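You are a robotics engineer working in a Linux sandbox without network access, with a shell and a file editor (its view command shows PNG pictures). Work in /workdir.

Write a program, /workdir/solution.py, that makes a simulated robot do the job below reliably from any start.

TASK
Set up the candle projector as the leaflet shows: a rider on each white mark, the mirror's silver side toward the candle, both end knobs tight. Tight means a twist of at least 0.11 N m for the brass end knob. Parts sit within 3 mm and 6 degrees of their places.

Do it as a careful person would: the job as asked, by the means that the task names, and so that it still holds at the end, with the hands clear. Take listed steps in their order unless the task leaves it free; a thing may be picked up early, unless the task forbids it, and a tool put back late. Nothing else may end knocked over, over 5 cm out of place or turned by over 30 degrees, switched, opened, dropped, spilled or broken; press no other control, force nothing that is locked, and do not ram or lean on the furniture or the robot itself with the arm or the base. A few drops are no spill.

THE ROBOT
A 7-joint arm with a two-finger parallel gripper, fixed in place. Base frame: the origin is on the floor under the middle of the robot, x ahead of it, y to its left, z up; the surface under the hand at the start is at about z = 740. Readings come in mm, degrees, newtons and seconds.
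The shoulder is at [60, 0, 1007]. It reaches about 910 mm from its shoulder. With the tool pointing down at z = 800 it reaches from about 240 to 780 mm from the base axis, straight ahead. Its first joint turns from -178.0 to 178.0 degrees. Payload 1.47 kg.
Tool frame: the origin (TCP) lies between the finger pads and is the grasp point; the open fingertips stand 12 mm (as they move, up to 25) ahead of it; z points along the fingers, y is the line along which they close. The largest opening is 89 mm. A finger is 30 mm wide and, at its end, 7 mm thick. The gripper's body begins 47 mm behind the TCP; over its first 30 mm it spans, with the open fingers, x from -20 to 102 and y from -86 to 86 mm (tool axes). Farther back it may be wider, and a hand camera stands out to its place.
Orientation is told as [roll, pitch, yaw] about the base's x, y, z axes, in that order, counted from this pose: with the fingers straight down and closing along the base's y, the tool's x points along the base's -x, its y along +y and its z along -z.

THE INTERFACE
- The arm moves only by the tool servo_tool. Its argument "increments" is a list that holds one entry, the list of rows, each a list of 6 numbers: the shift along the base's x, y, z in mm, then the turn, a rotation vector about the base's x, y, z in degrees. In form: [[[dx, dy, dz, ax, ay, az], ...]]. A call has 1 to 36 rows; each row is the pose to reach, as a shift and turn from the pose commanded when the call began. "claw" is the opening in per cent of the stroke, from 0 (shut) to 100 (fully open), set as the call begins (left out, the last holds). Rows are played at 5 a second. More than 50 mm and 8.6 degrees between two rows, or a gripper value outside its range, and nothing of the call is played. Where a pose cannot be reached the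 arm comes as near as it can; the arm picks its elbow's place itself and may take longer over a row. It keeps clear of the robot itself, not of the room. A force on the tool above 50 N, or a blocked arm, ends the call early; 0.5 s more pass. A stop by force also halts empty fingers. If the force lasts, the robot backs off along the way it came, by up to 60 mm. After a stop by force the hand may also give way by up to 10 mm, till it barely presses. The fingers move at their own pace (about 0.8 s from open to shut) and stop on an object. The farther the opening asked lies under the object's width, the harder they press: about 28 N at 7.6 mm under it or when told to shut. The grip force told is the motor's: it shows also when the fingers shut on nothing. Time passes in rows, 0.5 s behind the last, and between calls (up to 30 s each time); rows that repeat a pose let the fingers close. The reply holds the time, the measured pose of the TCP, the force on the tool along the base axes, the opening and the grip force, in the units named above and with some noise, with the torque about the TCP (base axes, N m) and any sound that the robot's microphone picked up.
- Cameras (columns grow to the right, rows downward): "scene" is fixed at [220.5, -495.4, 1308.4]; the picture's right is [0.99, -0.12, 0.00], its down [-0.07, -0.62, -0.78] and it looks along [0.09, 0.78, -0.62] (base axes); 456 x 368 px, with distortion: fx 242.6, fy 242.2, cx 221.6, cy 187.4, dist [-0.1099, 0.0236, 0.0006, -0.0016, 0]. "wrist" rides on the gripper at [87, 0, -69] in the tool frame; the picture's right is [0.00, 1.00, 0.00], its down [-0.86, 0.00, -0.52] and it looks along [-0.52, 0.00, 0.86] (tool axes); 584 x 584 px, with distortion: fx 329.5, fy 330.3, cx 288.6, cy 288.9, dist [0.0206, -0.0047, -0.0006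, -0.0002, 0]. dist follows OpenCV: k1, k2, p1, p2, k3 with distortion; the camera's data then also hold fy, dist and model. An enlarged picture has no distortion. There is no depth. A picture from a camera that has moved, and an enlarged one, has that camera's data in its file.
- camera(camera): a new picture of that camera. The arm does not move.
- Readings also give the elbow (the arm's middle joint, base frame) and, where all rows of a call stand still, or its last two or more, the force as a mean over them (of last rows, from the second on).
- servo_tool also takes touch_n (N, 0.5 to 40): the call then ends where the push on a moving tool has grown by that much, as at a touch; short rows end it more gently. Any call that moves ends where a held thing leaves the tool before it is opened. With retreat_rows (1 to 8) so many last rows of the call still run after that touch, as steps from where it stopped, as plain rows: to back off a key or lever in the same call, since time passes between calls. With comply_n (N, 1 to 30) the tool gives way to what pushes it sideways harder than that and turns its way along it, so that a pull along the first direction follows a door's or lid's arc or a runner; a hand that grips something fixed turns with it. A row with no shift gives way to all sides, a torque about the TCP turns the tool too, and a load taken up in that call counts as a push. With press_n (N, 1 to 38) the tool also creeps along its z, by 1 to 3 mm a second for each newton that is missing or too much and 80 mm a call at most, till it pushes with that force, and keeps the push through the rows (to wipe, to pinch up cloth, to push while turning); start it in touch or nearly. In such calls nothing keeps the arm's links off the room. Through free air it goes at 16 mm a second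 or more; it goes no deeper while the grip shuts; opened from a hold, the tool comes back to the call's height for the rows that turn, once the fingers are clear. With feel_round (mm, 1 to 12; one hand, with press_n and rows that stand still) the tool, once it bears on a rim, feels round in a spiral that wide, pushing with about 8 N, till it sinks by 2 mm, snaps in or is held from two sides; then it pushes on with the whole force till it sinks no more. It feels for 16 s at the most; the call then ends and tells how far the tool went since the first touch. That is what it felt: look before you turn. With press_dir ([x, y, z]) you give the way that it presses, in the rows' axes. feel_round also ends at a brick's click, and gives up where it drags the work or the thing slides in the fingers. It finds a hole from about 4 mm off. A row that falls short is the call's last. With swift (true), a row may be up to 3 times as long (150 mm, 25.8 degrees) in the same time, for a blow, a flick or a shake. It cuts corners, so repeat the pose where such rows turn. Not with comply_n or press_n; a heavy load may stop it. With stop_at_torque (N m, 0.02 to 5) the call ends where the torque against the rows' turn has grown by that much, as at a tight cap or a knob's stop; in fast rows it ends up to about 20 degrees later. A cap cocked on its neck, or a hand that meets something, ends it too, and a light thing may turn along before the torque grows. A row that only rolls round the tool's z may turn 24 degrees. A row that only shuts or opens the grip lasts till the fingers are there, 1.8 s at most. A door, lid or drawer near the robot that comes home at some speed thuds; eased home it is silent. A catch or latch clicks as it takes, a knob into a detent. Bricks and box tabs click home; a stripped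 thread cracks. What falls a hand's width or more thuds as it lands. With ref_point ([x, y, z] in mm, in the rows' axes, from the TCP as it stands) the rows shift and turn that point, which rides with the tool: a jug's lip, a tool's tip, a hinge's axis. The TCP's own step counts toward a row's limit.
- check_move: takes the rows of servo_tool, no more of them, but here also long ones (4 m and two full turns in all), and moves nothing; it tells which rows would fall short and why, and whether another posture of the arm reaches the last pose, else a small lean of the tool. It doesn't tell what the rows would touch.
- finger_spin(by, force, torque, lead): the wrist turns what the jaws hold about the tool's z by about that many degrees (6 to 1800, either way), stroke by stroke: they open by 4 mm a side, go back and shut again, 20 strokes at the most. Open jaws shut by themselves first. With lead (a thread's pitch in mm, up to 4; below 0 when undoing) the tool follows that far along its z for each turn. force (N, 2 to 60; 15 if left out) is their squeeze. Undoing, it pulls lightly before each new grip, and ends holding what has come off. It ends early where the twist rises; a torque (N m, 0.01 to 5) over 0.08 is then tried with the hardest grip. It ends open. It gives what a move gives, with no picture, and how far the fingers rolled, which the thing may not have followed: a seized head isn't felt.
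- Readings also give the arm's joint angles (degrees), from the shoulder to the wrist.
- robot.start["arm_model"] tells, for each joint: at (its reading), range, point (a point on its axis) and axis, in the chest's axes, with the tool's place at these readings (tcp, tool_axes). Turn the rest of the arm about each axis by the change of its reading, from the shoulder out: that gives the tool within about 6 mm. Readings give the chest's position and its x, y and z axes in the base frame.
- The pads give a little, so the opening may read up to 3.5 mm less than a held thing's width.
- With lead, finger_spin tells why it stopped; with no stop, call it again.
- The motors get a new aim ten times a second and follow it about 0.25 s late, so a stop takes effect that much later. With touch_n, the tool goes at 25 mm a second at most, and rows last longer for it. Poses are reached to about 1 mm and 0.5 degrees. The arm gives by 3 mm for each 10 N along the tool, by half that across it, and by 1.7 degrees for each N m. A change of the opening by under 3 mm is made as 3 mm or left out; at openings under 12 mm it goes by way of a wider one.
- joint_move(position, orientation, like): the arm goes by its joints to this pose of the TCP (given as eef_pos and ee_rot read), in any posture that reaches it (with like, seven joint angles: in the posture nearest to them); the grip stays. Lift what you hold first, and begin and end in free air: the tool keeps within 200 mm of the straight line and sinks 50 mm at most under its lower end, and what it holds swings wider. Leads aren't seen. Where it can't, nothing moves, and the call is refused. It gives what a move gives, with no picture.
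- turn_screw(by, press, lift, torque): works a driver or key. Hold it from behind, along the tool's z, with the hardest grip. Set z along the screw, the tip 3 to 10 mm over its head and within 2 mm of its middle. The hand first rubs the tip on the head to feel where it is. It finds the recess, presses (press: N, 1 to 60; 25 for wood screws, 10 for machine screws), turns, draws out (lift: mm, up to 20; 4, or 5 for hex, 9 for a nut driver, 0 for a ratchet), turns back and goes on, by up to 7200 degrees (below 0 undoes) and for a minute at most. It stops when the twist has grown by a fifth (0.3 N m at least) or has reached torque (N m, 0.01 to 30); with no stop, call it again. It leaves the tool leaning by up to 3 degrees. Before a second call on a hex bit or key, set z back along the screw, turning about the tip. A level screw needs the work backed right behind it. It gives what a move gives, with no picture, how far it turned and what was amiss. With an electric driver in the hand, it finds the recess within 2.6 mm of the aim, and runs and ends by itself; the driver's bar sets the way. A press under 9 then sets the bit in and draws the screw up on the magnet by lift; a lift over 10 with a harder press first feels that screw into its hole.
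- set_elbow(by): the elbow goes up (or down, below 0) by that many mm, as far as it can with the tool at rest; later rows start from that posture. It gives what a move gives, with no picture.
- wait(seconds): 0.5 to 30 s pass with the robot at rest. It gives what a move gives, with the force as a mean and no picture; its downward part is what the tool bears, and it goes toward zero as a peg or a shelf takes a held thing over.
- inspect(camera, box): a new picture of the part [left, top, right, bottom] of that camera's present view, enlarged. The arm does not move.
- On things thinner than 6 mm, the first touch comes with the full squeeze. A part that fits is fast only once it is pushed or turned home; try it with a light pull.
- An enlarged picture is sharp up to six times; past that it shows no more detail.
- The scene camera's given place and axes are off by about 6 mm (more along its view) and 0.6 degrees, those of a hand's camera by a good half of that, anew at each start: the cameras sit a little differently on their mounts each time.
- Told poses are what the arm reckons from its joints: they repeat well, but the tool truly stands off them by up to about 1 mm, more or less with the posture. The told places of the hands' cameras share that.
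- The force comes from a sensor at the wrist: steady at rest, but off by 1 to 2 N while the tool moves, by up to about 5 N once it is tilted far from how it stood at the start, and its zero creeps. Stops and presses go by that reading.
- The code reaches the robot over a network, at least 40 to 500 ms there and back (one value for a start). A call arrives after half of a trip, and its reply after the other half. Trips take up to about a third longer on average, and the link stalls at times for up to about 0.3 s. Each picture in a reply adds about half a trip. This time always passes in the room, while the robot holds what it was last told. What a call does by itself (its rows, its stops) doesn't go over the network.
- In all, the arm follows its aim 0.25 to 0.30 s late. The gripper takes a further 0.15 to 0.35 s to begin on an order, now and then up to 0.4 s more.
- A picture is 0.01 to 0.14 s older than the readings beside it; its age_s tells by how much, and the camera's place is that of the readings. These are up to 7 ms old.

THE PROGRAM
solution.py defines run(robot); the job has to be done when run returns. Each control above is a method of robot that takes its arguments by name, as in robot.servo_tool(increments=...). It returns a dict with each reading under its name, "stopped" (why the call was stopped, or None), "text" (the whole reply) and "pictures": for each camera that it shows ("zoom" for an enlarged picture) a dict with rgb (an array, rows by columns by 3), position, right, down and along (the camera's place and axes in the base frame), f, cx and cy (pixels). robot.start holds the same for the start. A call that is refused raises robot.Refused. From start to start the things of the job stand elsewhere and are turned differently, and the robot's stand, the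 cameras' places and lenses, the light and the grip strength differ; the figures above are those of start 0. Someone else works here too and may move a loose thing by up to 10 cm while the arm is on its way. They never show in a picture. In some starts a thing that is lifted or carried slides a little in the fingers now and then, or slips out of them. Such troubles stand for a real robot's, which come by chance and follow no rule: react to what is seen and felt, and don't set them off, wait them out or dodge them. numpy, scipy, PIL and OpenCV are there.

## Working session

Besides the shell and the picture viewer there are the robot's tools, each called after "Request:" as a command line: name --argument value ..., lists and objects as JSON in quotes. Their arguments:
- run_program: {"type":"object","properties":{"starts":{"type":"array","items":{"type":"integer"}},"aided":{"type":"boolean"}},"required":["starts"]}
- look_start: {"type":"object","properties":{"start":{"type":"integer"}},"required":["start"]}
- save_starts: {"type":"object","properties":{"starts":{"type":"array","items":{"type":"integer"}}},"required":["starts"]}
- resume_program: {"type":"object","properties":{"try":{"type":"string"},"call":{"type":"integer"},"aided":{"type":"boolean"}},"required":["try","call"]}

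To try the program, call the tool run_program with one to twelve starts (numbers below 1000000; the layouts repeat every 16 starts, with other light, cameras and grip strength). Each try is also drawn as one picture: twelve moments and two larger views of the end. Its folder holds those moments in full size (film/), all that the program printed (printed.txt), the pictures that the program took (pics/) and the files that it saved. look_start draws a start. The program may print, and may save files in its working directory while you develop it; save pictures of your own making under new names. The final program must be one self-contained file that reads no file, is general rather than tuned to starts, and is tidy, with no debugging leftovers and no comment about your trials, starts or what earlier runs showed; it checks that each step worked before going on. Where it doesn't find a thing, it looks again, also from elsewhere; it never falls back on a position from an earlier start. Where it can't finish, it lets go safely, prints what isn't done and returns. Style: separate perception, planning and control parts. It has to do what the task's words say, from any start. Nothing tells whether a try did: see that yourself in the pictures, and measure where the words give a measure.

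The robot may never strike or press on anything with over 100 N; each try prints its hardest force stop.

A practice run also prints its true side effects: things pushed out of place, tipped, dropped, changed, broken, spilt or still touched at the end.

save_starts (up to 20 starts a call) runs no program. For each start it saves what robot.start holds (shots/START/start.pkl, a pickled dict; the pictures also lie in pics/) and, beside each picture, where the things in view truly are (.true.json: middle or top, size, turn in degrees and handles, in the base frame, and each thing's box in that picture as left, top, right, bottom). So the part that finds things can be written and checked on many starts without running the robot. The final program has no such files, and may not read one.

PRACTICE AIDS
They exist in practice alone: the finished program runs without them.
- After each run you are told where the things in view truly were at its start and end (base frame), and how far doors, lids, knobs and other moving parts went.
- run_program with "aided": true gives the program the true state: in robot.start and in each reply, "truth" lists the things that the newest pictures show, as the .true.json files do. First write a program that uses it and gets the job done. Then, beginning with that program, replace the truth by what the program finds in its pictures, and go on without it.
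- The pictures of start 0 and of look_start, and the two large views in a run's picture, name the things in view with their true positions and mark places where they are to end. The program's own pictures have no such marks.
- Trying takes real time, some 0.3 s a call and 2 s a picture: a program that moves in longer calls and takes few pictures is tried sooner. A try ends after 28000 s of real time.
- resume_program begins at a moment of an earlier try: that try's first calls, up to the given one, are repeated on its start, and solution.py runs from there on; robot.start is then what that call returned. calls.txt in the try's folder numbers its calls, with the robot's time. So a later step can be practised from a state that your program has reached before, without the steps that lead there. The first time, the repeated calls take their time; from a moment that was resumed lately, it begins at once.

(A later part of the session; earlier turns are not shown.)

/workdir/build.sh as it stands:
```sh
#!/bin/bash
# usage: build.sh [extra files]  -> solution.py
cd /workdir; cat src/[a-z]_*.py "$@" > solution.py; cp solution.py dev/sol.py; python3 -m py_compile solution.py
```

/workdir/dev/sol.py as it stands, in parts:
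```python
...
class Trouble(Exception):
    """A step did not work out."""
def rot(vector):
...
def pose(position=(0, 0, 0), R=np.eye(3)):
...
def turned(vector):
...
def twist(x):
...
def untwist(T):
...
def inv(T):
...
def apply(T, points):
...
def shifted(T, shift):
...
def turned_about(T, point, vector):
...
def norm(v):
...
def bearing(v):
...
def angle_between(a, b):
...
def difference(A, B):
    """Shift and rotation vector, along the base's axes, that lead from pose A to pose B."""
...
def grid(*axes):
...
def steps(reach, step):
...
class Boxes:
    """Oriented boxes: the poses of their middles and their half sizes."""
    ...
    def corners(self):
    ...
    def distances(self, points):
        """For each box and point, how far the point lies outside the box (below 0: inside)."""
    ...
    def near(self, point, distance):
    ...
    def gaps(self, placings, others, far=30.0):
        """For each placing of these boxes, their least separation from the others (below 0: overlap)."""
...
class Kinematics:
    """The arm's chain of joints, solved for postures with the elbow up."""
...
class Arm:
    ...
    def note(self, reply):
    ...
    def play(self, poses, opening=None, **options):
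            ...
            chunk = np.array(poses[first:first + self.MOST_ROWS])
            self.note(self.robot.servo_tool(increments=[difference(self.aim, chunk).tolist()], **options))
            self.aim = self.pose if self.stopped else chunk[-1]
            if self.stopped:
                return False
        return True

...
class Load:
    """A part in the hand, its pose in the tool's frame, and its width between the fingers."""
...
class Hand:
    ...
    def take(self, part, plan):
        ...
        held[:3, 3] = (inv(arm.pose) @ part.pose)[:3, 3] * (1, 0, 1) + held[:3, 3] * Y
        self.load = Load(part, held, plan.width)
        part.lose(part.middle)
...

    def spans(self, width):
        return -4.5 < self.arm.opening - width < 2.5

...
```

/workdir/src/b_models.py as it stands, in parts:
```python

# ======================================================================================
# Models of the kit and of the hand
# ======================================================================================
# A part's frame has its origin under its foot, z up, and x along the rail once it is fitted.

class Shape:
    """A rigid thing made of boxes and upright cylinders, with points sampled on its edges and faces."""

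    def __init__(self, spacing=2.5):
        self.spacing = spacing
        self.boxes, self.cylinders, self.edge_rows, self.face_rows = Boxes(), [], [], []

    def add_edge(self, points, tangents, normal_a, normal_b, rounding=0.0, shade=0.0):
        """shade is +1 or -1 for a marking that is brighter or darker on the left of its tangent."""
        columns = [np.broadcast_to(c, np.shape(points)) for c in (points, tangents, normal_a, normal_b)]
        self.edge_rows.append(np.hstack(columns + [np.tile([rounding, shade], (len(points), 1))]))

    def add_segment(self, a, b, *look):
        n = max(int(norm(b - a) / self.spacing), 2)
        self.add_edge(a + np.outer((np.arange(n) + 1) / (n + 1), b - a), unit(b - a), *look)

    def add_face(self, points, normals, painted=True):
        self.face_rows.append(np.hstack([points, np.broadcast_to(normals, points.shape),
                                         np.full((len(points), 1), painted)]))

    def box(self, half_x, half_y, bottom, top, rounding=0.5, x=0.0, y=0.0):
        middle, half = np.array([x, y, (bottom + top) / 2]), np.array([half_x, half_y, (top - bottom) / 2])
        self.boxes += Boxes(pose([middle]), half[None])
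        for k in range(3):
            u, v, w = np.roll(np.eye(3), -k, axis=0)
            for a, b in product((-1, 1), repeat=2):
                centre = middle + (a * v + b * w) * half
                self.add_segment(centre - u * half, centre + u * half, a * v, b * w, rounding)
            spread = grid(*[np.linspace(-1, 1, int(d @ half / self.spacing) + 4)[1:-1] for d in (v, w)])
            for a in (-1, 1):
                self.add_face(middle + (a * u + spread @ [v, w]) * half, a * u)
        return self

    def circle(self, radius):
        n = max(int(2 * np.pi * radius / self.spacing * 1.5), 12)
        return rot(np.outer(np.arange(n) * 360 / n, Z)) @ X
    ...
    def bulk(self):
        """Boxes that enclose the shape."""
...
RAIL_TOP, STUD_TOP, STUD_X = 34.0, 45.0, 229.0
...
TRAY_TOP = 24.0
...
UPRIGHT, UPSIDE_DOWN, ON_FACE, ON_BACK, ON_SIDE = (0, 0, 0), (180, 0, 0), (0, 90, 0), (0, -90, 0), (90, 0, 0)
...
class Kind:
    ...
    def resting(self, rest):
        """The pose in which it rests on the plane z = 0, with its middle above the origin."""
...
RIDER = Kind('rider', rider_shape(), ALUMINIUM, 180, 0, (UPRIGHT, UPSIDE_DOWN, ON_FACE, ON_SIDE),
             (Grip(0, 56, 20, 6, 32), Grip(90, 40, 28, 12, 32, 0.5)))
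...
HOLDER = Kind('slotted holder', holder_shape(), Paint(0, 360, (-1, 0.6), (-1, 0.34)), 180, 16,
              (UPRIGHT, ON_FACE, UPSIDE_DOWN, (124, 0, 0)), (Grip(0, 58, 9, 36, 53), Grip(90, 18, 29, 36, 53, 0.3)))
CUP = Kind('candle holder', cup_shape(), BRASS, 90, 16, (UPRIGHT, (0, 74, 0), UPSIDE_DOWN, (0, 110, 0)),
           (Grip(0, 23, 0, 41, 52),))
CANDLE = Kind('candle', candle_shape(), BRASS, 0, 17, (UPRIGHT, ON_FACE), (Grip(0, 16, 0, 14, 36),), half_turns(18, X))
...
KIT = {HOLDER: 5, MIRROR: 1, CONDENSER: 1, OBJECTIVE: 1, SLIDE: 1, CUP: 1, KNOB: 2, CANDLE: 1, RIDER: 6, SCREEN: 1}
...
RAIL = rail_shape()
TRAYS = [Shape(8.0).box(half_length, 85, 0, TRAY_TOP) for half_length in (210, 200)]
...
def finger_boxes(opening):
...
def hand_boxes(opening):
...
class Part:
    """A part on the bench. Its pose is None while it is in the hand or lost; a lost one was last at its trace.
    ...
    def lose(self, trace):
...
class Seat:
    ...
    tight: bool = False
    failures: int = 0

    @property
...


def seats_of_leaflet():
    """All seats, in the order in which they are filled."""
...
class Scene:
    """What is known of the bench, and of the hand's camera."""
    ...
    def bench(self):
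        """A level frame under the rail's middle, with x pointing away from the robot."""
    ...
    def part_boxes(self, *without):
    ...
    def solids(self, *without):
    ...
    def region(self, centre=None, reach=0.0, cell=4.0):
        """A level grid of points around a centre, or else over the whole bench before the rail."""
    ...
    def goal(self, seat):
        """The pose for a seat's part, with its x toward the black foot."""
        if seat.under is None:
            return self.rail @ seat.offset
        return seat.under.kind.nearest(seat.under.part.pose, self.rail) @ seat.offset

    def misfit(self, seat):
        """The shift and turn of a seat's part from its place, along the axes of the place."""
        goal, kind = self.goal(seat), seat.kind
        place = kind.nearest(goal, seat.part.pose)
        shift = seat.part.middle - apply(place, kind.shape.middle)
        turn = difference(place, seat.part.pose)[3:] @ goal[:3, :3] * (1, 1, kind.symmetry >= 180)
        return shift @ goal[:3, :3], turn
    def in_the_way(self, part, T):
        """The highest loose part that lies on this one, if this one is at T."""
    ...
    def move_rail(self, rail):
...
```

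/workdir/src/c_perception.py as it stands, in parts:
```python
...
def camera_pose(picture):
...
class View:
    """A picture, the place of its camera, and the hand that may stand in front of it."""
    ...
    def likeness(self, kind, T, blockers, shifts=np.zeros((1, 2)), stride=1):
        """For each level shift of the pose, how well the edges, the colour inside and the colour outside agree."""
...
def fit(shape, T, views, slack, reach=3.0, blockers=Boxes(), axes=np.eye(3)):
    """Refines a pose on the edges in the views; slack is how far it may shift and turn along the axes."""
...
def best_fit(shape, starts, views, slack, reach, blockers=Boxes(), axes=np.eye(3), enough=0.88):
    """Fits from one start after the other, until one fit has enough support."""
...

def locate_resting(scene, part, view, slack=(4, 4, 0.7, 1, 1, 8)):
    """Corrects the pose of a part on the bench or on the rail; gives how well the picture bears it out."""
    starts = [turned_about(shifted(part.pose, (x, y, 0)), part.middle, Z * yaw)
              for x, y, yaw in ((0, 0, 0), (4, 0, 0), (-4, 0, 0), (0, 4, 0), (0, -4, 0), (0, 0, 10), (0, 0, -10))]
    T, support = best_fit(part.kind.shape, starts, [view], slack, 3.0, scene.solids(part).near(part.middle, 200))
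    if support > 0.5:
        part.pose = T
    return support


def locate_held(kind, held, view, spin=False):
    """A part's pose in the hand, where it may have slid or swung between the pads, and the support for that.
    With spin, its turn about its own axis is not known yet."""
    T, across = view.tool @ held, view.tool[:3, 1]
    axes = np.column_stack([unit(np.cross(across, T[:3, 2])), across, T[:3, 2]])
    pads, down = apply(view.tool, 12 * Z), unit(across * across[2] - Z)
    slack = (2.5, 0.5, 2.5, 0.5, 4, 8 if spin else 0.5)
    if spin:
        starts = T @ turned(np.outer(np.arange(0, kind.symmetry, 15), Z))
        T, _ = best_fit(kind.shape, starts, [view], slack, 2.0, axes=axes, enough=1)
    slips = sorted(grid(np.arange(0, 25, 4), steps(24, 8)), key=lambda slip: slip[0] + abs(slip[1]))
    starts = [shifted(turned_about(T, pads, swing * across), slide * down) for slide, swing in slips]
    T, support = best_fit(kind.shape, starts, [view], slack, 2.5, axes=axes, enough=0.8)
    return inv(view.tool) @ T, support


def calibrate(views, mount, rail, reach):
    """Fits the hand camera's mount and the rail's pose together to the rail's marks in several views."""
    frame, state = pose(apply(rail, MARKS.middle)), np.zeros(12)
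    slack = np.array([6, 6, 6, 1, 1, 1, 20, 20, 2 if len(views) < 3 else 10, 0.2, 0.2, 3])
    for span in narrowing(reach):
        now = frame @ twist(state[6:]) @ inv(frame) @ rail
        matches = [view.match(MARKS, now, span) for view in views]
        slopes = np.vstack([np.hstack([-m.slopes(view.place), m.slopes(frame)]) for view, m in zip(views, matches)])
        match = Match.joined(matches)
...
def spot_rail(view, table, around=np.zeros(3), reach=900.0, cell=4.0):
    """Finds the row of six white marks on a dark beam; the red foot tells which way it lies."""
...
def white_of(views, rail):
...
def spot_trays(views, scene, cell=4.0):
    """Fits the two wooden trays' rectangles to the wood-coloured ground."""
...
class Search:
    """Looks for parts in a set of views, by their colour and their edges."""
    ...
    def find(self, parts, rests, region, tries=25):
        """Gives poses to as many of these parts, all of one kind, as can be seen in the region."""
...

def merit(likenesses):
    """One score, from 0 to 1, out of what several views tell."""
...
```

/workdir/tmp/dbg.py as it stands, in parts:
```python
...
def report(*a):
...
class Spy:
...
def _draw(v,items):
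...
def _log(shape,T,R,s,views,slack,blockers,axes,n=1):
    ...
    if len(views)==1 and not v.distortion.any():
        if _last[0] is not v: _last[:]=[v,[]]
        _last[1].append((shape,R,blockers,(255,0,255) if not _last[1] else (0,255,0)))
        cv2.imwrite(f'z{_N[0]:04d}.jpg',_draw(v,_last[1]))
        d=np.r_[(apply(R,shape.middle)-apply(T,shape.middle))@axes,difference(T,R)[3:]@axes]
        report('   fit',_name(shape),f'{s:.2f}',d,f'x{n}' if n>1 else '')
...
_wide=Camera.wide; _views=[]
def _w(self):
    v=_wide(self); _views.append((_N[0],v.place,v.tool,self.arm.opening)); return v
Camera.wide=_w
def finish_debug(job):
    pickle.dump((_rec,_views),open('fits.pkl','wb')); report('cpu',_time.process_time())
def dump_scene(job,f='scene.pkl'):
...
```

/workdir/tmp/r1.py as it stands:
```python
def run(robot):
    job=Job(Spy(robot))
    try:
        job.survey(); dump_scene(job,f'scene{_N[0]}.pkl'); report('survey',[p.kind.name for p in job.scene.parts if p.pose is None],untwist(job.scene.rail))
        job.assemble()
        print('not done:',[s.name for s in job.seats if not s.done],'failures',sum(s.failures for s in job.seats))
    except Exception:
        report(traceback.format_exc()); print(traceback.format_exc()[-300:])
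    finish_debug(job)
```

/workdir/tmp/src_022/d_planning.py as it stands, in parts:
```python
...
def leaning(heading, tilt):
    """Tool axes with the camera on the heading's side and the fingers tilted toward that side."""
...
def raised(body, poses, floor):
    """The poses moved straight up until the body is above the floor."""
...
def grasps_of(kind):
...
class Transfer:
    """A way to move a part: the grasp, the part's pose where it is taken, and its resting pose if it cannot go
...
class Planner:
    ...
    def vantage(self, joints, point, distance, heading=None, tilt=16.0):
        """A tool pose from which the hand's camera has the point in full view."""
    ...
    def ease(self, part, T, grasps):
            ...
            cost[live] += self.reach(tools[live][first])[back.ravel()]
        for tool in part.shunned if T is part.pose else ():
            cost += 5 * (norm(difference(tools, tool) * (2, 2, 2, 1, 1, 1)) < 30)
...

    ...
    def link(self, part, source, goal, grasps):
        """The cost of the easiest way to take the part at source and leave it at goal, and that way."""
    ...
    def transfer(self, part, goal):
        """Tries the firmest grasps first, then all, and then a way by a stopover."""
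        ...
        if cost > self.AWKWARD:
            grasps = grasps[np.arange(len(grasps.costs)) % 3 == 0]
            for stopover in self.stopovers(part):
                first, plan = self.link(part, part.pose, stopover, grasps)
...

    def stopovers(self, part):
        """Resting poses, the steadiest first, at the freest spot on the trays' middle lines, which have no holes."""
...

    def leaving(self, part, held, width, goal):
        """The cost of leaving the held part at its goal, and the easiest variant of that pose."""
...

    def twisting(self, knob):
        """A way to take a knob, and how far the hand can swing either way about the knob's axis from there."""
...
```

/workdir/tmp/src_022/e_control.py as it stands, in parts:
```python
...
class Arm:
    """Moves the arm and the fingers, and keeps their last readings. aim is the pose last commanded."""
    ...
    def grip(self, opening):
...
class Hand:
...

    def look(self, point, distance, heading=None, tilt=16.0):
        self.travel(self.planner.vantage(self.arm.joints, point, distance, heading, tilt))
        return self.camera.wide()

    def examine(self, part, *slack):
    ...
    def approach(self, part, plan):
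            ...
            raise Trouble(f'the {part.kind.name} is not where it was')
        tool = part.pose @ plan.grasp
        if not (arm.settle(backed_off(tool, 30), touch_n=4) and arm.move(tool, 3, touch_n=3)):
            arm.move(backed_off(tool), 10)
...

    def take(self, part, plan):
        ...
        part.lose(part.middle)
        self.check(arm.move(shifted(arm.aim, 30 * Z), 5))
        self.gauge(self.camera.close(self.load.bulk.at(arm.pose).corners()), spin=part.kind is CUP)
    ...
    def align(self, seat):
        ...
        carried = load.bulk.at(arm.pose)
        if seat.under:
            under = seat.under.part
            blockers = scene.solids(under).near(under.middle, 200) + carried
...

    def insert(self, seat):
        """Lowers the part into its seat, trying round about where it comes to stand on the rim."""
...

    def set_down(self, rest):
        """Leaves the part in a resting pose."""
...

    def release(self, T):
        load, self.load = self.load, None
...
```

```bash
cd /workdir; python3 - <<'E'
def sub(f,a,b,n=1):
    s=open(f).read(); assert s.count(a)>=1,(f,a); open(f,'w').write(s.replace(a,b) if n==0 else s.replace(a,b,n))
def between(f,a,b,new):
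    s=open(f).read(); i=s.index(a); j=s.index(b,i) if b else len(s); open(f,'w').write(s[:i]+new+s[j:])
f='src/c_perception.py'
between(f,"def locate_resting","def locate_held",'''def locate_resting(scene, part, view, slack=(4, 4, 0.7, 1, 1, 8)):
    """Corrects the pose of a part on the bench or on the rail; gives how well the picture bears it out."""
    kind, blockers = part.kind, scene.solids(part).near(part.middle, 200)
    starts = [turned_about(shifted(part.pose, (x, y, 0)), part.middle, Z * yaw)
              for x, y, yaw in ((0, 0, 0), (4, 0, 0), (-4, 0, 0), (0, 4, 0), (0, -4, 0), (0, 0, 10), (0, 0, -10))]
    T, support = best_fit(kind.shape, starts, [view], slack, 3.0, blockers)
    fits = [(T, support)] + [fit(kind.shape, T @ twin, [view], slack, 3.0, blockers) for twin in kind.twins]
    merits = np.array([merit([view.likeness(kind, T, blockers)], support) for T, support in fits])
    T, support = fits[merits.argmax() if merits.max() > merits[0] + 0.15 else 0]
    if support > 0.5:
        part.pose = T
    return support


def locate_rail(scene, view, blockers=Boxes()):
    """Corrects the rail's pose; gives how well the picture bears it out."""
    rail, support = fit(RAIL, scene.rail, [view], (2, 2, 0.4, 0.1, 0.05, 0.3), 2.5,
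                        scene.part_boxes() + blockers, scene.rail[:3, :3])
    if support > 0.5:
        scene.move_rail(rail)
    return support


def recover_rail(scene, view):
    """Finds a rail that has been pushed aside, in a picture of all of it."""
    spotted = spot_rail(view, scene.table, scene.rail[:3, 3], 400)
    nudges = sorted(grid(steps(16, 8), steps(16, 8), steps(4, 2)), key=norm)
    starts = ([] if spotted is None else [spotted]) + [scene.rail @ twist((x, y, 0, 0, 0, yaw)) for x, y, yaw in nudges]
    rail, support = best_fit(RAIL, starts, [view], (8, 8, 0.3, 0.1, 0.05, 2), 6.0, scene.part_boxes(), enough=0.8)
    if support > 0.5:
        scene.move_rail(rail)


''')
between(f,"def merit(",None,'''def merit(likenesses, support=None):
    """One score, from 0 to 1, out of what several views tell. The support of a fit may stand in for the edges."""
    known = [marks for marks in likenesses if marks is not None]
    edges, inside, outside = np.mean(known, axis=0).T if known else np.zeros((3, 1))
    return (edges if support is None else support) * inside * (0.6 + 0.4 * outside)
''')

f='src/d_planning.py'
between(f,"    def stopovers(","    def leaving(",'''    def free_spot(self, part):
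        """The freest spot on the trays' middle lines, which have no holes."""
        scene = self.scene
        spots = np.vstack([apply(T, grid(steps(160, 20), (0,), (TRAY_TOP,))) for _, T in scene.trays])
        room = (scene.part_boxes(part) + RAIL.bulk.at(scene.rail)).distances(spots + 8 * Z).min(0)
        return spots[(np.minimum(room, 110) - abs(norm(spots - scene.shoulder) - 560) / 6).argmax()]

    def stopovers(self, part):
        """Resting poses at the free spot, the steadiest first."""
        kind, spot, others = part.kind, self.free_spot(part), self.scene.part_boxes(part)
        outward = bearing(spot - self.scene.shoulder)
        for rest in sorted(kind.rests, key=lambda rest: apply(kind.resting(rest), kind.shape.middle)[2]):
            for yaw in (0, 90, 180, 270) if kind.symmetry or rest not in (UPRIGHT, UPSIDE_DOWN) else (0,):
                T = pose(spot, rot(Z * (outward + yaw))) @ kind.resting(rest)
                if kind.shape.bulk.gaps(T[None], others)[0] > 4:
                    yield T

    def clearing(self, part):
        """A way to move a part to the free spot, turned as little as can be."""
        for stopover in sorted(self.stopovers(part), key=lambda T: angle_between(T[2, :3], part.pose[2, :3]) // 20):
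            _, plan = self.link(part, part.pose, stopover, grasps_of(part.kind)[::3])
            if plan:
                plan.stopover = stopover
                return plan
        raise Trouble(f'the {part.kind.name} cannot be moved out of the way')

    def parking(self, part, held, width):
        """Where to leave a held part: in a resting pose if there is one within reach, else just as it is held."""
        options = [self.leaving(part, held, width, T) for T in self.stopovers(part)]
        cost, rest = min(options, key=lambda option: option[0], default=(np.inf, None))
        if np.isfinite(cost):
            return rest
        spot = self.free_spot(part)
        tool = pose(spot, leaning(bearing(spot - self.scene.shoulder) + 180, 0))
        return raised(finger_boxes(width) + part.kind.shape.bulk.at(held), tool, spot[2]) @ held

''')
sub(f,"            grasps = grasps[np.arange(len(grasps.costs)) % 3 == 0]\n","            grasps = grasps[::3]\n")
between(f,"    def twisting(",None,'''    def twisting(self, knob, seated):
        """A way to take a knob that leaves room down to its seat, and how far the hand can swing either way."""
        grasps, variants = grasps_of(knob.kind), knob.kind.variants(knob.pose)
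        grasps = grasps[(grasps.costs < 2.5) & (angle_between(grasps.poses[:, :3, 2], -Z) < 55)]
        ease, reaches = self.ease(knob, shifted(knob.pose, (seated - knob.pose)[2, 3] * Z), grasps), (1, 2, 3)
        cost = np.array([np.max([np.roll(ease, k, axis=1) for k in range(-reach, reach + 1)], axis=0)
                         + grasps.costs[:, None] + 4 / reach for reach in reaches])
        if np.isinf(cost.min()):
            raise Trouble('the hand cannot turn the knob')
        reach, k, variant = np.unravel_index(cost.argmin(), cost.shape)
        return Transfer(grasps.poses[k], grasps.widths[k], variants[variant]), reaches[reach] * 360 / len(variants)
''')
sub(f,"for tool in part.shunned if T is part.pose else ():","for tool in part.shunned:")

f='src/e_control.py'
sub(f,'''    def look(self, point, distance, heading=None, tilt=16.0):
        self.travel(self.planner.vantage(self.arm.joints, point, distance, heading, tilt))
        return self.camera.wide()
''','''    def face(self, point, distance, heading=None, tilt=16.0):
        self.travel(self.planner.vantage(self.arm.joints, point, distance, heading, tilt))

    def look(self, *vantage):
        self.face(*vantage)
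        return self.camera.wide()
''')
sub(f,'''        tool = part.pose @ plan.grasp
        if not (''','''        if norm(difference(plan.source, part.pose)[3:]) > 45:
            raise Trouble(f'the {part.kind.name} lies the other way round')
        tool = part.pose @ plan.grasp
        if not (''')
sub(f,"self.check(arm.move(shifted(arm.aim, 30 * Z), 5))","self.check(arm.move(shifted(arm.aim, 30 * Z), 5, touch_n=10))")
between(f,"        if seat.under:\n","    def insert(",'''        if seat.under is None:
            return locate_rail(scene, view, carried)
        under = seat.under.part
        blockers = scene.solids(under).near(under.middle, 200) + carried
        T, support = fit(under.kind.shape, under.pose, [view], (2, 2, 0.4, 0.5, 0.5, 2), 2.5, blockers)
        if support > 0.5:
            under.pose = T
        return support

''')
between(f,"    def set_down(","    def release(",'''    def set_down(self, rest=None):
        """Leaves the part in the given resting pose if it can, else as the planner sees fit."""
        arm, load = self.arm, self.load
        cost, rest = (np.inf, None) if rest is None else self.planner.leaving(load.part, load.held, load.width, rest)
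        if np.isinf(cost):
            rest = self.planner.parking(load.part, load.held, load.width)
        self.carry(shifted(rest, 25 * Z))
        self.gauge(self.camera.close(load.bulk.at(arm.pose).corners()))
        if arm.settle(shifted(rest, 6 * Z) @ inv(load.held), touch_n=4):
            arm.move(shifted(rest, -8 * Z) @ inv(load.held), 1.5, touch_n=3)
        self.check()
        self.release(rest)

''')

open('src/f_job.py','w').write('''

# ======================================================================================
# The job
# ======================================================================================

class Survey:
    """Finds the rail, the trays and the parts, and finds again what is lost."""

    def __init__(self, robot, hand, scene):
        self.robot, self.hand, self.scene = robot, hand, scene

    @property
    def outward(self):
        return bearing(self.scene.bench[:3, 0])

    def glimpses(self):
        """Views in which to look for the rail: the fixed camera's first, then the hand's from all round."""
        picture, arm = self.robot.start['pictures']['scene'], self.hand.arm
        yield View(picture, camera_pose(picture))
        lookout = shifted(arm.aim, 100 * Z)
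        lookout[:3, :3] = leaning(bearing(lookout[:3, 3]) + 180, 0)
        for turn in (0, -25, 25, -50, 50):
            self.hand.travel(turned(Z * turn) @ lookout)
            yield self.hand.camera.wide()
            picture = self.robot.camera(camera='scene')['pictures']['scene']
            yield View(picture, camera_pose(picture))

    def find_rail(self):
        """Gives a view of the whole rail from above."""
        scene = self.scene
        for glimpse in self.glimpses():
            scene.rail = spot_rail(glimpse, scene.table)
            for side in (0, 180) if scene.rail is not None else ():
                view = self.hand.look(apply(scene.rail, RAIL_TOP * Z), 330, self.outward + side, 20)
                rail = spot_rail(view, scene.table, scene.rail[:3, 3], 300)
                if rail is not None:
                    scene.rail = rail
                    return view
            scene.rail = None
        raise Trouble('the rail is not to be seen')

    def sweep(self, heading=None):
        return [self.hand.look(apply(self.scene.bench, (depth, along, TRAY_TOP)), 300, heading)
                for depth, way in ((-90, 1), (-270, -1)) for along in steps(450, 225) * way]

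    def explore(self):
        """Calibrates the hand's camera on the rail's marks, and maps the bench."""
        scene, wide, close = self.scene, [self.find_rail()], []
        nearest = apply(scene.rail, (np.clip(apply(inv(scene.rail), scene.shoulder)[0], -100, 100), 0, RAIL_TOP))
        for side, tilt in ((90, 30), (90, 0), (90, -20), (-90, -20), (-90, 0), (-90, 30)):
            close.append(self.hand.look(nearest, 220, self.outward + side, tilt))
            scene.mount, scene.rail, _ = calibrate(wide + close, scene.mount, scene.rail, 14 if len(close) < 5 else 4)
        for heading in (None, self.outward + 90, self.outward - 90):
            wide += self.sweep(heading)
            scene.mount, scene.rail, support = calibrate(wide + close, scene.mount, scene.rail, 3)
            scene.table, scene.white = scene.rail[2, 3], white_of(wide + close, scene.rail)
            for view in wide:
                view.white = scene.white
            scene.trays = spot_trays(wide, scene)
            report('calibration', support)
            if len(scene.trays) == len(TRAYS):
                break
        if not scene.trays:
            raise Trouble('the trays are not to be seen')
        search = Search(scene, wide)
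        for kind, count in KIT.items():
            parts = [Part(kind) for _ in range(count)]
            scene.parts += parts
            search.find(parts, kind.rests[:2 if kind in (HOLDER, CANDLE) else 1], scene.region())

    def seek(self, part):
        """Looks for a lost part: round its trace from several sides, then all over the bench."""
        scene, views = self.scene, []
        if part.trace is not None:
            spot = np.array([*part.trace[:2], scene.table + TRAY_TOP])
            for side in (90, 0, -90, 180):
                views.append(self.hand.look(spot, 280, self.outward + side))
                if len(views) > 2 and part.pose is None:
                    Search(scene, views).find([part], part.kind.rests, scene.region(spot, 160), 6)
                if part.pose is not None:
                    break
        if part.pose is None:
            views += self.sweep(self.outward + 90)
            Search(scene, views).find([part], part.kind.rests, scene.region())
        part.sure = part.pose is not None
        note_seek(self, part, views)

    def check_rail(self):
        """Measures the rail anew at both of its ends."""
        scene = self.scene
        recover_rail(scene, self.hand.look(apply(scene.rail, RAIL_TOP * Z), 330, self.outward, 20))
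        for x in (-STUD_X, STUD_X):
            self.hand.face(apply(scene.rail, (x, 0, RAIL_TOP)), 200, self.outward + 180, 0)
            locate_rail(scene, self.hand.camera.close(apply(scene.rail, grid((x - 30, x + 30), (-55, 55), (0,)))))

    def check_column(self, seats):
        """Measures the parts of seats that stand on one another; gives the support for each.
        The camera is set a little toward the black foot, so that it has the mirror's silver side before it."""
        scene, supports = self.scene, np.zeros(len(seats))
        boxes = sum((seat.kind.shape.bulk.at(seat.part.pose) for seat in seats), Boxes())
        across = apply(scene.bench, -X) - scene.bench[:3, 3]
        for slant, tilt in ((0.8, -10), (-0.8, -10), (0.3, 10)):
            self.hand.face(boxes.corners().mean(0), 200, bearing(across + slant * scene.rail[:3, 0]), tilt)
            view = self.hand.camera.close(boxes.corners())
            for k in np.nonzero(supports < 0.75)[0]:
                slack = (0.3, 0.3, 3, 1, 1, 4) if seats[k].thread else (3, 3, 1, 1, 1, 4)
                supports[k] = max(supports[k], locate_resting(scene, seats[k].part, view, slack))
            if supports.min() >= 0.75:
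                break
        return supports


class Job:
    """Fills the leaflet's seats in their order, and goes back to any whose part does not sit right."""
    TABLE = 740.0
    PATIENCE = 12

    def __init__(self, robot):
        arm, kinematics = Arm(robot), Kinematics(robot.start)
        mount = inv(arm.pose) @ camera_pose(robot.start['pictures']['wrist'])
        self.scene = Scene(self.TABLE, mount, kinematics.shoulder)
        self.planner = Planner(kinematics, self.scene)
        self.hand = Hand(arm, Camera(robot, arm, self.scene), self.planner, self.scene)
        self.survey = Survey(robot, self.hand, self.scene)
        self.seats = seats_of_leaflet()

    def column(self, seat):
        """The filled seats that stand on the same place of the rail as this one, from the bottom up."""
        return [other for other in self.seats if other.part and other.base is seat.base]

    def choose(self, seat):
        """The next part to move for the seat's sake, and the way to move it."""
        scene = self.scene
        goal, loose = scene.goal(seat), [p for p in scene.parts if p.kind is seat.kind and not p.fitted]
        for part in loose:
            if part.pose is None:
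                self.survey.seek(part)
        known = [part for part in loose if part.pose is not None]
        for part in sorted(known, key=lambda p: (len(p.shunned), p.pose[2, 2] > 0.9, norm(p.middle - goal[:3, 3]))):
            if other := scene.in_the_way(part, part.pose) or scene.in_the_way(part, goal):
                while upper := scene.in_the_way(other, other.pose):
                    other = upper
                return other, self.planner.clearing(other)
            if plan := self.planner.transfer(part, goal):
                return part, plan
        raise Trouble(f'no {seat.kind.name} can be {"taken" if known else "found"}')

    def fill(self, seat):
        part, plan = self.choose(seat)
        report('plan', part.kind.name, part.middle, 'tilt', angle_between((plan.source @ plan.grasp)[:3, 2], -Z), 'w', plan.width, 'stopover' if plan.stopover is not None else '')
        self.hand.take(part, plan)
        if plan.stopover is not None:
            return self.hand.set_down(plan.stopover)
        self.hand.insert(seat)
        seat.part, part.fitted = part, True
        support = self.hand.examine(part, (3, 3, 1, 1, 1, 4))
        if support < 0.75:
            support = self.survey.check_column([seat])[0]
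        self.judge(seat, support, 1.3 if seat.kind is RIDER else 2.4)

    def screw(self, seat):
        knob, seated = seat.part, self.scene.goal(seat)
        self.hand.tighten(knob, *self.planner.twisting(knob, seated), max(self.scene.misfit(seat)[0][2], 0))
        knob.pose = seated
        self.survey.check_column([seat])
        report('knob', self.scene.misfit(seat))
        seat.tight = self.scene.misfit(seat)[0][2] < 2.0

    def judge(self, seat, support, tolerance):
        """Empties the seat, and those above it, if its part is gone or does not sit right."""
        shift, turn = self.scene.misfit(seat)
        height = shift[2] - seat.thread * (not seat.tight)
        report('placed', seat.name, support, shift, turn)
        if support >= 0.5 and norm(shift[:2]) < tolerance and abs(height) < 2.5 and norm(turn) < 5:
            return
        if seat.tight:
            raise Trouble(f'{seat.name} is not where it was')
        if support < 0.5:
            seat.part.lose(seat.part.middle)
        column = self.column(seat)
        for upper in column[column.index(seat):]:
            upper.part.fitted, upper.part = False, None
        raise Trouble(f'{seat.name} does not sit right')

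    def review(self, seat):
        column = self.column(seat)
        for filled, support in zip(column, self.survey.check_column(column) if column else ()):
            self.judge(filled, support, 2.5)

    def next_seat(self):
        return next((seat for seat in self.seats if not seat.done and seat.attempts < self.PATIENCE
                     and (seat.under is None or seat.under.done)), None)

    def attempt(self, seat):
        seat.attempts += 1
        if self.hand.load:
            self.hand.set_down()
        if seat.attempts % 3 == 0:
            self.survey.check_rail()
            self.review(seat)
        if seat.part is None:
            self.fill(seat)
        if seat.part and seat.thread:
            self.screw(seat)

    def assemble(self):
        while seat := self.next_seat():
            report('==', seat.name)
            attempted(self.attempt, seat)
            dump_scene(self, f'scene{_N[0]}.pkl')

    def inspect(self):
        """Goes over the whole rail once more."""
        if self.hand.load:
            attempted(self.hand.set_down)
        attempted(self.survey.check_rail)
        for seat in self.seats:
            if seat.under is None and not self.hand.load:
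                attempted(self.review, seat)

    def perform(self):
        self.survey.explore()
        dump_scene(self, f'scene{_N[0]}.pkl'); report('survey', [p.kind.name for p in self.scene.parts if p.pose is None], untwist(self.scene.rail))
        while self.next_seat():
            self.assemble()
            self.inspect()

    def withdraw(self):
        """Leaves the hand empty, open and well above the trays."""
        if self.hand.load:
            self.hand.set_down()
        if self.scene.rail is not None:
            self.hand.face(apply(self.scene.bench, -170 * X), 330)


def attempted(step, *arguments):
    try:
        step(*arguments)
    except Trouble as trouble:
        report('TROUBLE', trouble)


def run(robot):
    job = Job(robot)
    attempted(job.perform)
    attempted(job.withdraw)
    left = [seat.name for seat in job.seats if not seat.done]
    print('Not done: ' + ', '.join(left) + '.' if left else 'The projector is set up.')
''')
f='src/b_models.py'
sub(f,"    failures: int = 0\n","""    attempts: int = 0

    @property
    def base(self):
        return self.under.base if self.under else self
""")
E
python3 - <<'E'
s=open('/workdir/tmp/dbg.py').read()
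s=s.replace("""        if _last[0] is not v: _last[:]=[v,[]]
        _last[1].append((shape,R,blockers,(255,0,255) if not _last[1] else (0,255,0)))
        cv2.imwrite(f'z{_N[0]:04d}.jpg',_draw(v,_last[1]))
""","""        if _last[0] is not v: _last[:]=[v,[]]; cv2.imwrite(f'r{_N[0]:04d}.jpg',v.rgb[...,::-1],[1,96])
        if _last[1] and _last[1][-1][0] is shape and norm(difference(_last[1][-1][1],T)[3:])>90: return
        _last[1].append((shape,R))
""")
s=s.replace("""    v=_wide(self); _views.append((_N[0],v.place,v.tool,self.arm.opening)); return v""","""    v=_wide(self); v.n=_N[0]; v.opening=self.arm.opening; cv2.imwrite(f'w{_N[0]:04d}.png',v.rgb[...,::-1]); _views.append((_N[0],v.place,v.tool,self.arm.opening)); return v""")
s=s.replace("def finish_debug(job):","""_job=[None]; _init=Job.__init__
def _i(self,robot): _init(self,robot); _job[0]=self
Job.__init__=_i
def note_seek(survey,part,views):
    report('seek',part.kind.name,part.trace,len(views),part.sure and (part.middle,part.pose[2,:3]))
    dump_scene(_job[0],f'seek{_N[0]}.scene'); v=views[0]
    pickle.dump((survey.scene.parts.index(part),dict(f=v.focus[0],fy=v.focus[1],cx=v.centre[0],cy=v.centre[1],dist=v.distortion),[(v.n,v.place,v.tool,v.opening) for v in views]),open(f'seek{_N[0]}.pkl','wb'))
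def inject_drops(chance,most=1,seed=None):
    rng=np.random.default_rng(seed); carry=Hand.carry; count={}
    def dropping(self,goal):
        arm,load=self.arm,self.load
        if rng.random()<chance and count.get(load.part,0)<most:
            count[load.part]=count.get(load.part,0)+1
            route=self.planner.route(arm.aim,arm.joints,goal@inv(load.held),hand_boxes(load.width)+load.bulk)
            k=rng.integers(1,len(route)+1); report('INJECT',load.part.kind.name,k,len(route),apply(route[k-1]@load.held,load.part.kind.shape.middle))
            arm.play(route[:k]); arm.play(route[np.minimum(np.arange(k,k+2),len(route)-1)],load.width+14); arm.rest(); arm.grip(0); self.check(False)
        carry(self,goal)
    Hand.carry=dropping
def finish_debug(job):""")
open('/workdir/tmp/dbg.py','w').write(s)
open('/workdir/tmp/r1.py','w').write('''_run=run
def run(robot):
    try: _run(Spy(robot))
    except Exception:
        report(traceback.format_exc()); print(traceback.format_exc()[-300:])
    finish_debug(_job[0])
''')
open('/workdir/tmp/inj.py','w').write('''
inject_drops(0.6); Job.PATIENCE=5
''')
E
./build.sh tmp/dbg.py tmp/r1.py; cat dev/t6.py
```

```text
from common import *
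def scene(s):
    table,mount,rail,trays,parts=pickle.load(open(f'/workdir/data/scene{s}.pkl','rb')); N={k.name:k for k in KIT}
    K=Kinematics(pickle.load(open(f'/workdir/shots/{s%16}/start.pkl','rb')))
    return Scene(table,mount,K.shoulder,None,rail,[(TRAYS[i],T) for i,T in trays],[Part(N[n],T) for n,T in parts if T is not None]),K
if __name__=='__main__':
  t=time.time(); print([(k.name,len(grasps_of(k).poses)) for k in KIT],time.time()-t)
  for s in map(int,sys.argv[1:]):
    sc,K=scene(s); P=Planner(K,sc); print(s,end=': '); t0=time.time()
    for seat in seats_of_leaflet():
        c=[p for p in sc.parts if p.kind is seat.kind and not p.fitted]
        if not c: c=[Part(seat.kind,sc.goal(seat))]; sc.parts+=c
        p=min(c,key=lambda p:(p.pose[2,2]>.9,norm(p.middle-sc.goal(seat)[:3,3])))
        for leg in range(3):
            t=time.time(); tr=P.transfer(p,sc.goal(seat))
            if tr is None: print(p.kind.name,'NONE',p.middle,round(p.pose[2,2],1),end=' | '); break
            c,g=P.leaving(p,inv(tr.grasp),tr.width,sc.goal(seat) if tr.stopover is None else tr.stopover)
            A,B=tr.source@tr.grasp,g@tr.grasp
            print(f'{p.kind.name.split()[-1][:4]}{tr.width:.0f} {angle_between(A[:3,2],-Z):.0f}/{angle_between(B[:3,2],-Z):.0f}'+(f' c{c:.1f}' if c>1.5 else '')+(f' {time.time()-t:.0f}s' if time.time()-t>3 else '')+(' STOP' if tr.stopover is not None else ''),end=' | ')
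            if tr.stopover is None: break
            p.pose=tr.stopover
        p.pose,p.fitted,seat.part=sc.goal(seat),True,p
        if seat.thread:
            try: t=time.time(); tr,sw=P.twisting(p); print(f'twist {angle_between((tr.source@tr.grasp)[:3,2],-Z):.0f} sw{sw:.0f} {time.time()-t:.0f}s',end=' | ')
            except Trouble: print('NO TWIST',end=' | ')
    print(f'{time.time()-t0:.0f}s',flush=True)
```

```bash
cd /workdir; cat > tmp/ed.py <<'E'
def sub(f,a,b,n=1):
    s=open(f).read(); assert s.count(a)>=1,(f,a); open(f,'w').write(s.replace(a,b) if n==0 else s.replace(a,b,n))
def between(f,a,b,new):
    s=open(f).read(); i=s.index(a); j=s.index(b,i) if b else len(s); open(f,'w').write(s[:i]+new+s[j:])
A,B,C,D,E,F=['/workdir/src/'+n+'.py' for n in('a_geometry','b_models','c_perception','d_planning','e_control','f_job')]
E
python3 - <<'E'
exec(open('tmp/ed.py').read())
sub(B,'''    @property
    def done(self):
        return self.part is not None and (self.tight or not self.thread)
''','''    @property
    def filled(self):
        return self.part is not None and self.part.fitted

    @property
    def done(self):
        return self.filled and (self.tight or not self.thread)
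''')
sub(F,"if other.part and other.base","if other.filled and other.base")
sub(F,"""        if seat.part is None:
            self.fill(seat)
        if seat.part and seat.thread:""","""        if not seat.filled:
            self.fill(seat)
        if seat.filled and seat.thread:""")
sub(F,"""        if seat.tight:
            raise Trouble(f'{seat.name} is not where it was')
""","""        if seat.tight:
            seat.tight = False
            raise Trouble(f'{seat.name} is not down on the rail')
""")
sub(F,"""        knob.pose = seated
        self.survey.check_column([seat])
        report('knob', self.scene.misfit(seat))
        seat.tight = self.scene.misfit(seat)[0][2] < 2.0
""","""        knob.pose, seat.tight = seated, True
        self.review(seat)
""")
sub(F,"""            view = self.hand.camera.close(boxes.corners())
""","""            view = self.hand.camera.close(boxes.corners(), 25)
            locate_rail(scene, view)
""")
sub(E,"""            self.note(self.robot.servo_tool(increments=[difference(self.aim, chunk).tolist()], **options))
""","""            try:
                self.note(self.robot.servo_tool(increments=[difference(self.aim, chunk).tolist()], **options))
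            except self.robot.Refused as refusal:
                raise Trouble('a move was refused') from refusal
""")
between(E,"        self.load = Load(part, held, plan.width)","    def spans(",'''        self.load, tool, source = Load(part, held, plan.width), arm.aim, part.pose
        part.lose(part.middle)
        lifted = arm.move(shifted(tool, 30 * Z), 5, touch_n=10)
        self.check(arm.rest(1.0) if not lifted else True)
        if not lifted:
            arm.move(tool, 5, touch_n=3)
            self.release(source)
            part.shunned.append(tool)
            raise Trouble(f'the {part.kind.name} is caught on something')
        self.gauge(self.camera.close(self.load.bulk.at(arm.pose).corners()), spin=part.kind is CUP)

''')
sub(E,"""        self.check(arm.rest(1.0) if not lifted else True)
        if not lifted:
""","""        if not lifted:
            arm.rest(1.0)
            self.check()
""")
E
./build.sh tmp/dbg.py tmp/inj.py tmp/r1.py
```

```text
(no output)
```

Request:
run_program --starts '[10,11,12,13]'

```text
start 10: the program ran to its end; ended at 4513 s after 2162 calls; force stops 0; side effects: none; picture: runs/023_start10/film.png
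truly, at the start (base frame, mm): optical rail middle [397.0, 606.0, 762.0], turned -45.0 degrees; rail rider middle [35.0, 796.0, 780.0], turned -45.0 degrees; rail rider middle [84.0, 747.0, 780.0], turned -45.0 degrees; rail rider middle [134.0, 698.0, 780.0], turned -45.0 degrees; rail rider middle [184.0, 649.0, 780.0], turned -45.0 degrees; rail rider middle [234.0, 600.0, 780.0], turned -45.0 degrees; rail rider middle [284.0, 550.0, 780.0], turned -45.0 degrees; brass candle holder middle [107.0, 528.0, 766.0], turned 140.0 degrees; beeswax stub middle [205.0, 506.0, 768.0], turned -45.0 degrees; slotted holder middle [293.0, 410.0, 774.0], turned -45.0 degrees; blue-backed mirror middle [523.0, 301.0, 781.0], turned -45.0 degrees; slotted holder middle [349.0, 354.0, 774.0], turned -45.0 degrees; green-framed condenser middle [353.0, 471.0, 781.0], turned -45.0 degrees; slotted holder middle [473.0, 113.0, 766.0], turned -114.0 degrees; arrow transparency middle [580.0, 245.0, 781.0], turned -45.0 degrees; slotted holder middle [633.0, 325.0, 766.0], turned 142.0 degrees
truly, at the end (base frame, mm): optical rail middle [397.0, 606.0, 762.0], turned -45.0 degrees; rail rider middle [524.0, 478.0, 778.0], turned 135.0 degrees; rail rider middle [473.0, 529.0, 778.0], turned 135.0 degrees; rail rider middle [422.0, 581.0, 778.0], turned -45.0 degrees; rail rider middle [270.0, 734.0, 778.0], turned -45.0 degrees; rail rider middle [320.0, 682.0, 778.0], turned -45.0 degrees; rail rider middle [371.0, 631.0, 778.0], turned 135.0 degrees; brass candle holder middle [320.0, 682.0, 804.0], turned 135.0 degrees; beeswax stub middle [320.0, 682.0, 839.0], turned -44.0 degrees; slotted holder middle [371.0, 631.0, 804.0], turned -45.0 degrees; blue-backed mirror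 middle [523.0, 301.0, 781.0], turned -45.0 degrees; slotted holder middle [422.0, 581.0, 804.0], turned 132.0 degrees; green-framed condenser middle [371.0, 631.0, 853.0], turned 135.0 degrees; slotted holder middle [504.0, 524.0, 800.0], turned 126.0 degrees; arrow transparency middle [422.0, 581.0, 853.0], turned -48.0 degrees; slotted holder middle [755.0, 652.0, 749.0], turned -113.0 degrees
Not done: the knob at the red foot, the rider on mark 1, the slotted holder on mark 1, the slotted holder on mark 5, the slotted holder on mark 6, the mirror, the red objective, the white screen.

start 11: the program ran to its end; ended at 1868 s after 1081 calls; force stops 0; side effects: none; picture: runs/023_start11/film.png
truly, at the start (base frame, mm): optical rail middle [609.0, 98.0, 762.0], turned -90.0 degrees; rail rider middle [486.0, 493.0, 780.0], turned -89.0 degrees; rail rider middle [487.0, 423.0, 780.0], turned -89.0 degrees; rail rider middle [489.0, 353.0, 780.0], turned -89.0 degrees; rail rider middle [490.0, 283.0, 780.0], turned -89.0 degrees; rail rider middle [491.0, 213.0, 780.0], turned -89.0 degrees; rail rider middle [492.0, 143.0, 780.0], turned -89.0 degrees; brass candle holder middle [403.0, 256.0, 774.0], turned -89.0 degrees; beeswax stub middle [334.0, 219.0, 761.0], turned 10.0 degrees; slotted holder middle [330.0, 129.0, 766.0], turned -3.0 degrees; blue-backed mirror middle [483.0, -207.0, 781.0], turned -90.0 degrees; slotted holder middle [397.0, -47.0, 774.0], turned -90.0 degrees; green-framed condenser middle [483.0, 33.0, 781.0], turned -90.0 degrees; slotted holder middle [562.0, -259.0, 766.0], turned -124.0 degrees; arrow transparency middle [483.0, -287.0, 781.0], turned -90.0 degrees; slotted holder middle [327.0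, -290.0, 749.0], turned -125.0 degrees
truly, at the end (base frame, mm): optical rail middle [609.0, 97.0, 762.0], turned -90.0 degrees; rail rider middle [486.0, 493.0, 780.0], turned -89.0 degrees; rail rider middle [487.0, 423.0, 780.0], turned -89.0 degrees; rail rider middle [553.0, 130.0, 760.0], turned 177.0 degrees; rail rider middle [609.0, 277.0, 778.0], turned -90.0 degrees; rail rider middle [609.0, -10.0, 778.0], turned -90.0 degrees; rail rider middle [609.0, 61.0, 778.0], turned 90.0 degrees; brass candle holder middle [403.0, 256.0, 774.0], turned -89.0 degrees; beeswax stub middle [334.0, 219.0, 761.0], turned 10.0 degrees; slotted holder middle [609.0, -10.0, 804.0], turned 90.0 degrees; blue-backed mirror middle [610.0, 278.0, 853.0], turned -90.0 degrees; slotted holder middle [609.0, 61.0, 804.0], turned 90.0 degrees; green-framed condenser middle [483.0, 33.0, 781.0], turned -90.0 degrees; slotted holder middle [654.0, -83.0, 752.0], turned 85.0 degrees; arrow transparency middle [714.0, 64.0, 744.0], turned 11.0 degrees; slotted holder middle [609.0, 278.0, 804.0], turned 90.0 degrees
Not done: the knob at the black foot, the rider on mark 2, the rider on mark 3, the rider on mark 6, the candle holder on mark 2, the slotted holder on mark 3, the slotted holder on mark 6, the candle, the green condenser, the arrow slide, the white screen.

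start 12: the program ran to its end; ended at 4222 s after 2339 calls; force stops 1, the hardest at 53 N; side effects: none; picture: runs/023_start12/film.png
truly, at the start (base frame, mm): optical rail middle [658.0, 198.0, 762.0], turned -90.0 degrees; rail rider middle [531.0, 598.0, 780.0], turned -90.0 degrees; rail rider middle [531.0, 528.0, 780.0], turned -90.0 degrees; rail rider middle [531.0, 458.0, 780.0], turned -90.0 degrees; rail rider middle [531.0, 388.0, 780.0], turned -90.0 degrees; rail rider middle [531.0, 318.0, 780.0], turned -90.0 degrees; rail rider middle [531.0, 248.0, 780.0], turned -90.0 degrees; brass candle holder middle [444.0, 363.0, 774.0], turned -90.0 degrees; beeswax stub middle [396.0, 266.0, 761.0], turned 25.0 degrees; slotted holder middle [361.0, 161.0, 749.0], turned -3.0 degrees; blue-backed mirror middle [533.0, -107.0, 781.0], turned -90.0 degrees; slotted holder middle [447.0, 53.0, 774.0], turned -90.0 degrees; green-framed condenser middle [533.0, 133.0, 781.0], turned -90.0 degrees; slotted holder middle [351.0, -11.0, 766.0], turned -103.0 degrees; arrow transparency middle [533.0, -187.0, 781.0], turned -90.0 degrees; slotted holder middle [447.0, -107.0, 774.0], turned -90.0 degrees
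truly, at the end (base frame, mm): optical rail middle [658.0, 198.0, 762.0], turned -90.0 degrees; rail rider middle [658.0, 88.0, 778.0], turned 90.0 degrees; rail rider middle [576.0, 195.0, 767.0], turned 102.0 degrees; rail rider middle [658.0, 163.0, 778.0], turned -90.0 degrees; rail rider middle [660.0, 378.0, 778.0], turned 90.0 degrees; rail rider middle [659.0, 234.0, 778.0], turned -90.0 degrees; rail rider middle [658.0, 18.0, 778.0], turned 90.0 degrees; brass candle holder middle [444.0, 363.0, 774.0], turned -90.0 degrees; beeswax stub middle [396.0, 266.0, 761.0], turned 25.0 degrees; slotted holder middle [659.0, 378.0, 804.0], turned -90.0 degrees; blue-backed mirror middle [660.0, 379.0, 853.0], turned -90.0 degrees; slotted holder middle [659.0, 234.0, 804.0], turned -90.0 degrees; green-framed condenser middle [602.0, 137.0, 778.0], turned -91.0 degrees; slotted holder middle [525.0, 68.0, 782.0], turned -88.0 degrees; arrow transparency middle [624.0, 9.0, 773.0], turned 1.0 degrees; slotted holder middle [720.0, 89.0, 749.0], turned -103.0 degrees
Not done: the knob at the red foot, the rider on mark 2, the candle holder on mark 2, the slotted holder on mark 5, the slotted holder on mark 6, the candle, the green condenser, the arrow slide, the red objective, the white screen.

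start 13: the program ran to its end; ended at 3448 s after 2202 calls; force stops 0; side effects: none; picture: runs/023_start13/film.png
truly, at the start (base frame, mm): optical rail middle [609.0, 98.0, 762.0], turned -90.0 degrees; rail rider middle [485.0, 483.0, 780.0], turned -89.0 degrees; rail rider middle [486.0, 413.0, 780.0], turned -89.0 degrees; rail rider middle [487.0, 343.0, 780.0], turned -89.0 degrees; rail rider middle [488.0, 273.0, 780.0], turned -89.0 degrees; rail rider middle [490.0, 203.0, 780.0], turned -89.0 degrees; rail rider middle [491.0, 133.0, 780.0], turned -89.0 degrees; brass candle holder middle [402.0, 247.0, 774.0], turned -89.0 degrees; beeswax stub middle [345.0, 167.0, 761.0], turned 165.0 degrees; slotted holder middle [386.0, 31.0, 774.0], turned -87.0 degrees; blue-backed mirror middle [484.0, -204.0, 781.0], turned -87.0 degrees; slotted holder middle [390.0, -49.0, 774.0], turned -87.0 degrees; green-framed condenser middle [471.0, 35.0, 781.0], turned -87.0 degrees; slotted holder middle [334.0, -140.0, 766.0], turned -129.0 degrees; arrow transparency middle [489.0, -284.0, 781.0], turned -87.0 degrees; slotted holder middle [398.0, -209.0, 774.0], turned -87.0 degrees
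truly, at the end (base frame, mm): optical rail middle [609.0, 98.0, 762.0], turned -90.0 degrees; rail rider middle [560.0, 84.0, 756.0], turned -13.0 degrees; rail rider middle [609.0, -10.0, 778.0], turned 90.0 degrees; rail rider middle [610.0, 62.0, 778.0], turned 90.0 degrees; rail rider middle [610.0, 133.0, 778.0], turned 90.0 degrees; rail rider middle [562.0, 210.0, 756.0], turned 5.0 degrees; brass candle holder middle [402.0, 247.0, 774.0], turned -89.0 degrees; slotted holder middle [610.0, 134.0, 804.0], turned -90.0 degrees; blue-backed mirror middle [484.0, -204.0, 781.0], turned -87.0 degrees; slotted holder middle [610.0, 61.0, 804.0], turned -90.0 degrees; green-framed condenser middle [470.0, 80.0, 768.0], turned 155.0 degrees; slotted holder middle [609.0, -11.0, 804.0], turned 90.0 degrees; arrow transparency middle [610.0, 61.0, 853.0], turned 90.0 degrees; slotted holder middle [546.0, -22.0, 749.0], turned 70.0 degrees; red-framed objective middle [544.0, -3.0, 765.0], turned 3.0 degrees; slotted holder middle [348.0, -285.0, 766.0], turned 142.0 degrees
Not done: the knob at the red foot, the knob at the black foot, the rider on mark 1, the rider on mark 2, the rider on mark 6, the slotted holder on mark 1, the candle holder on mark 2, the slotted holder on mark 6, the mirror, the candle, the green condenser, the red objective, the white screen.
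```

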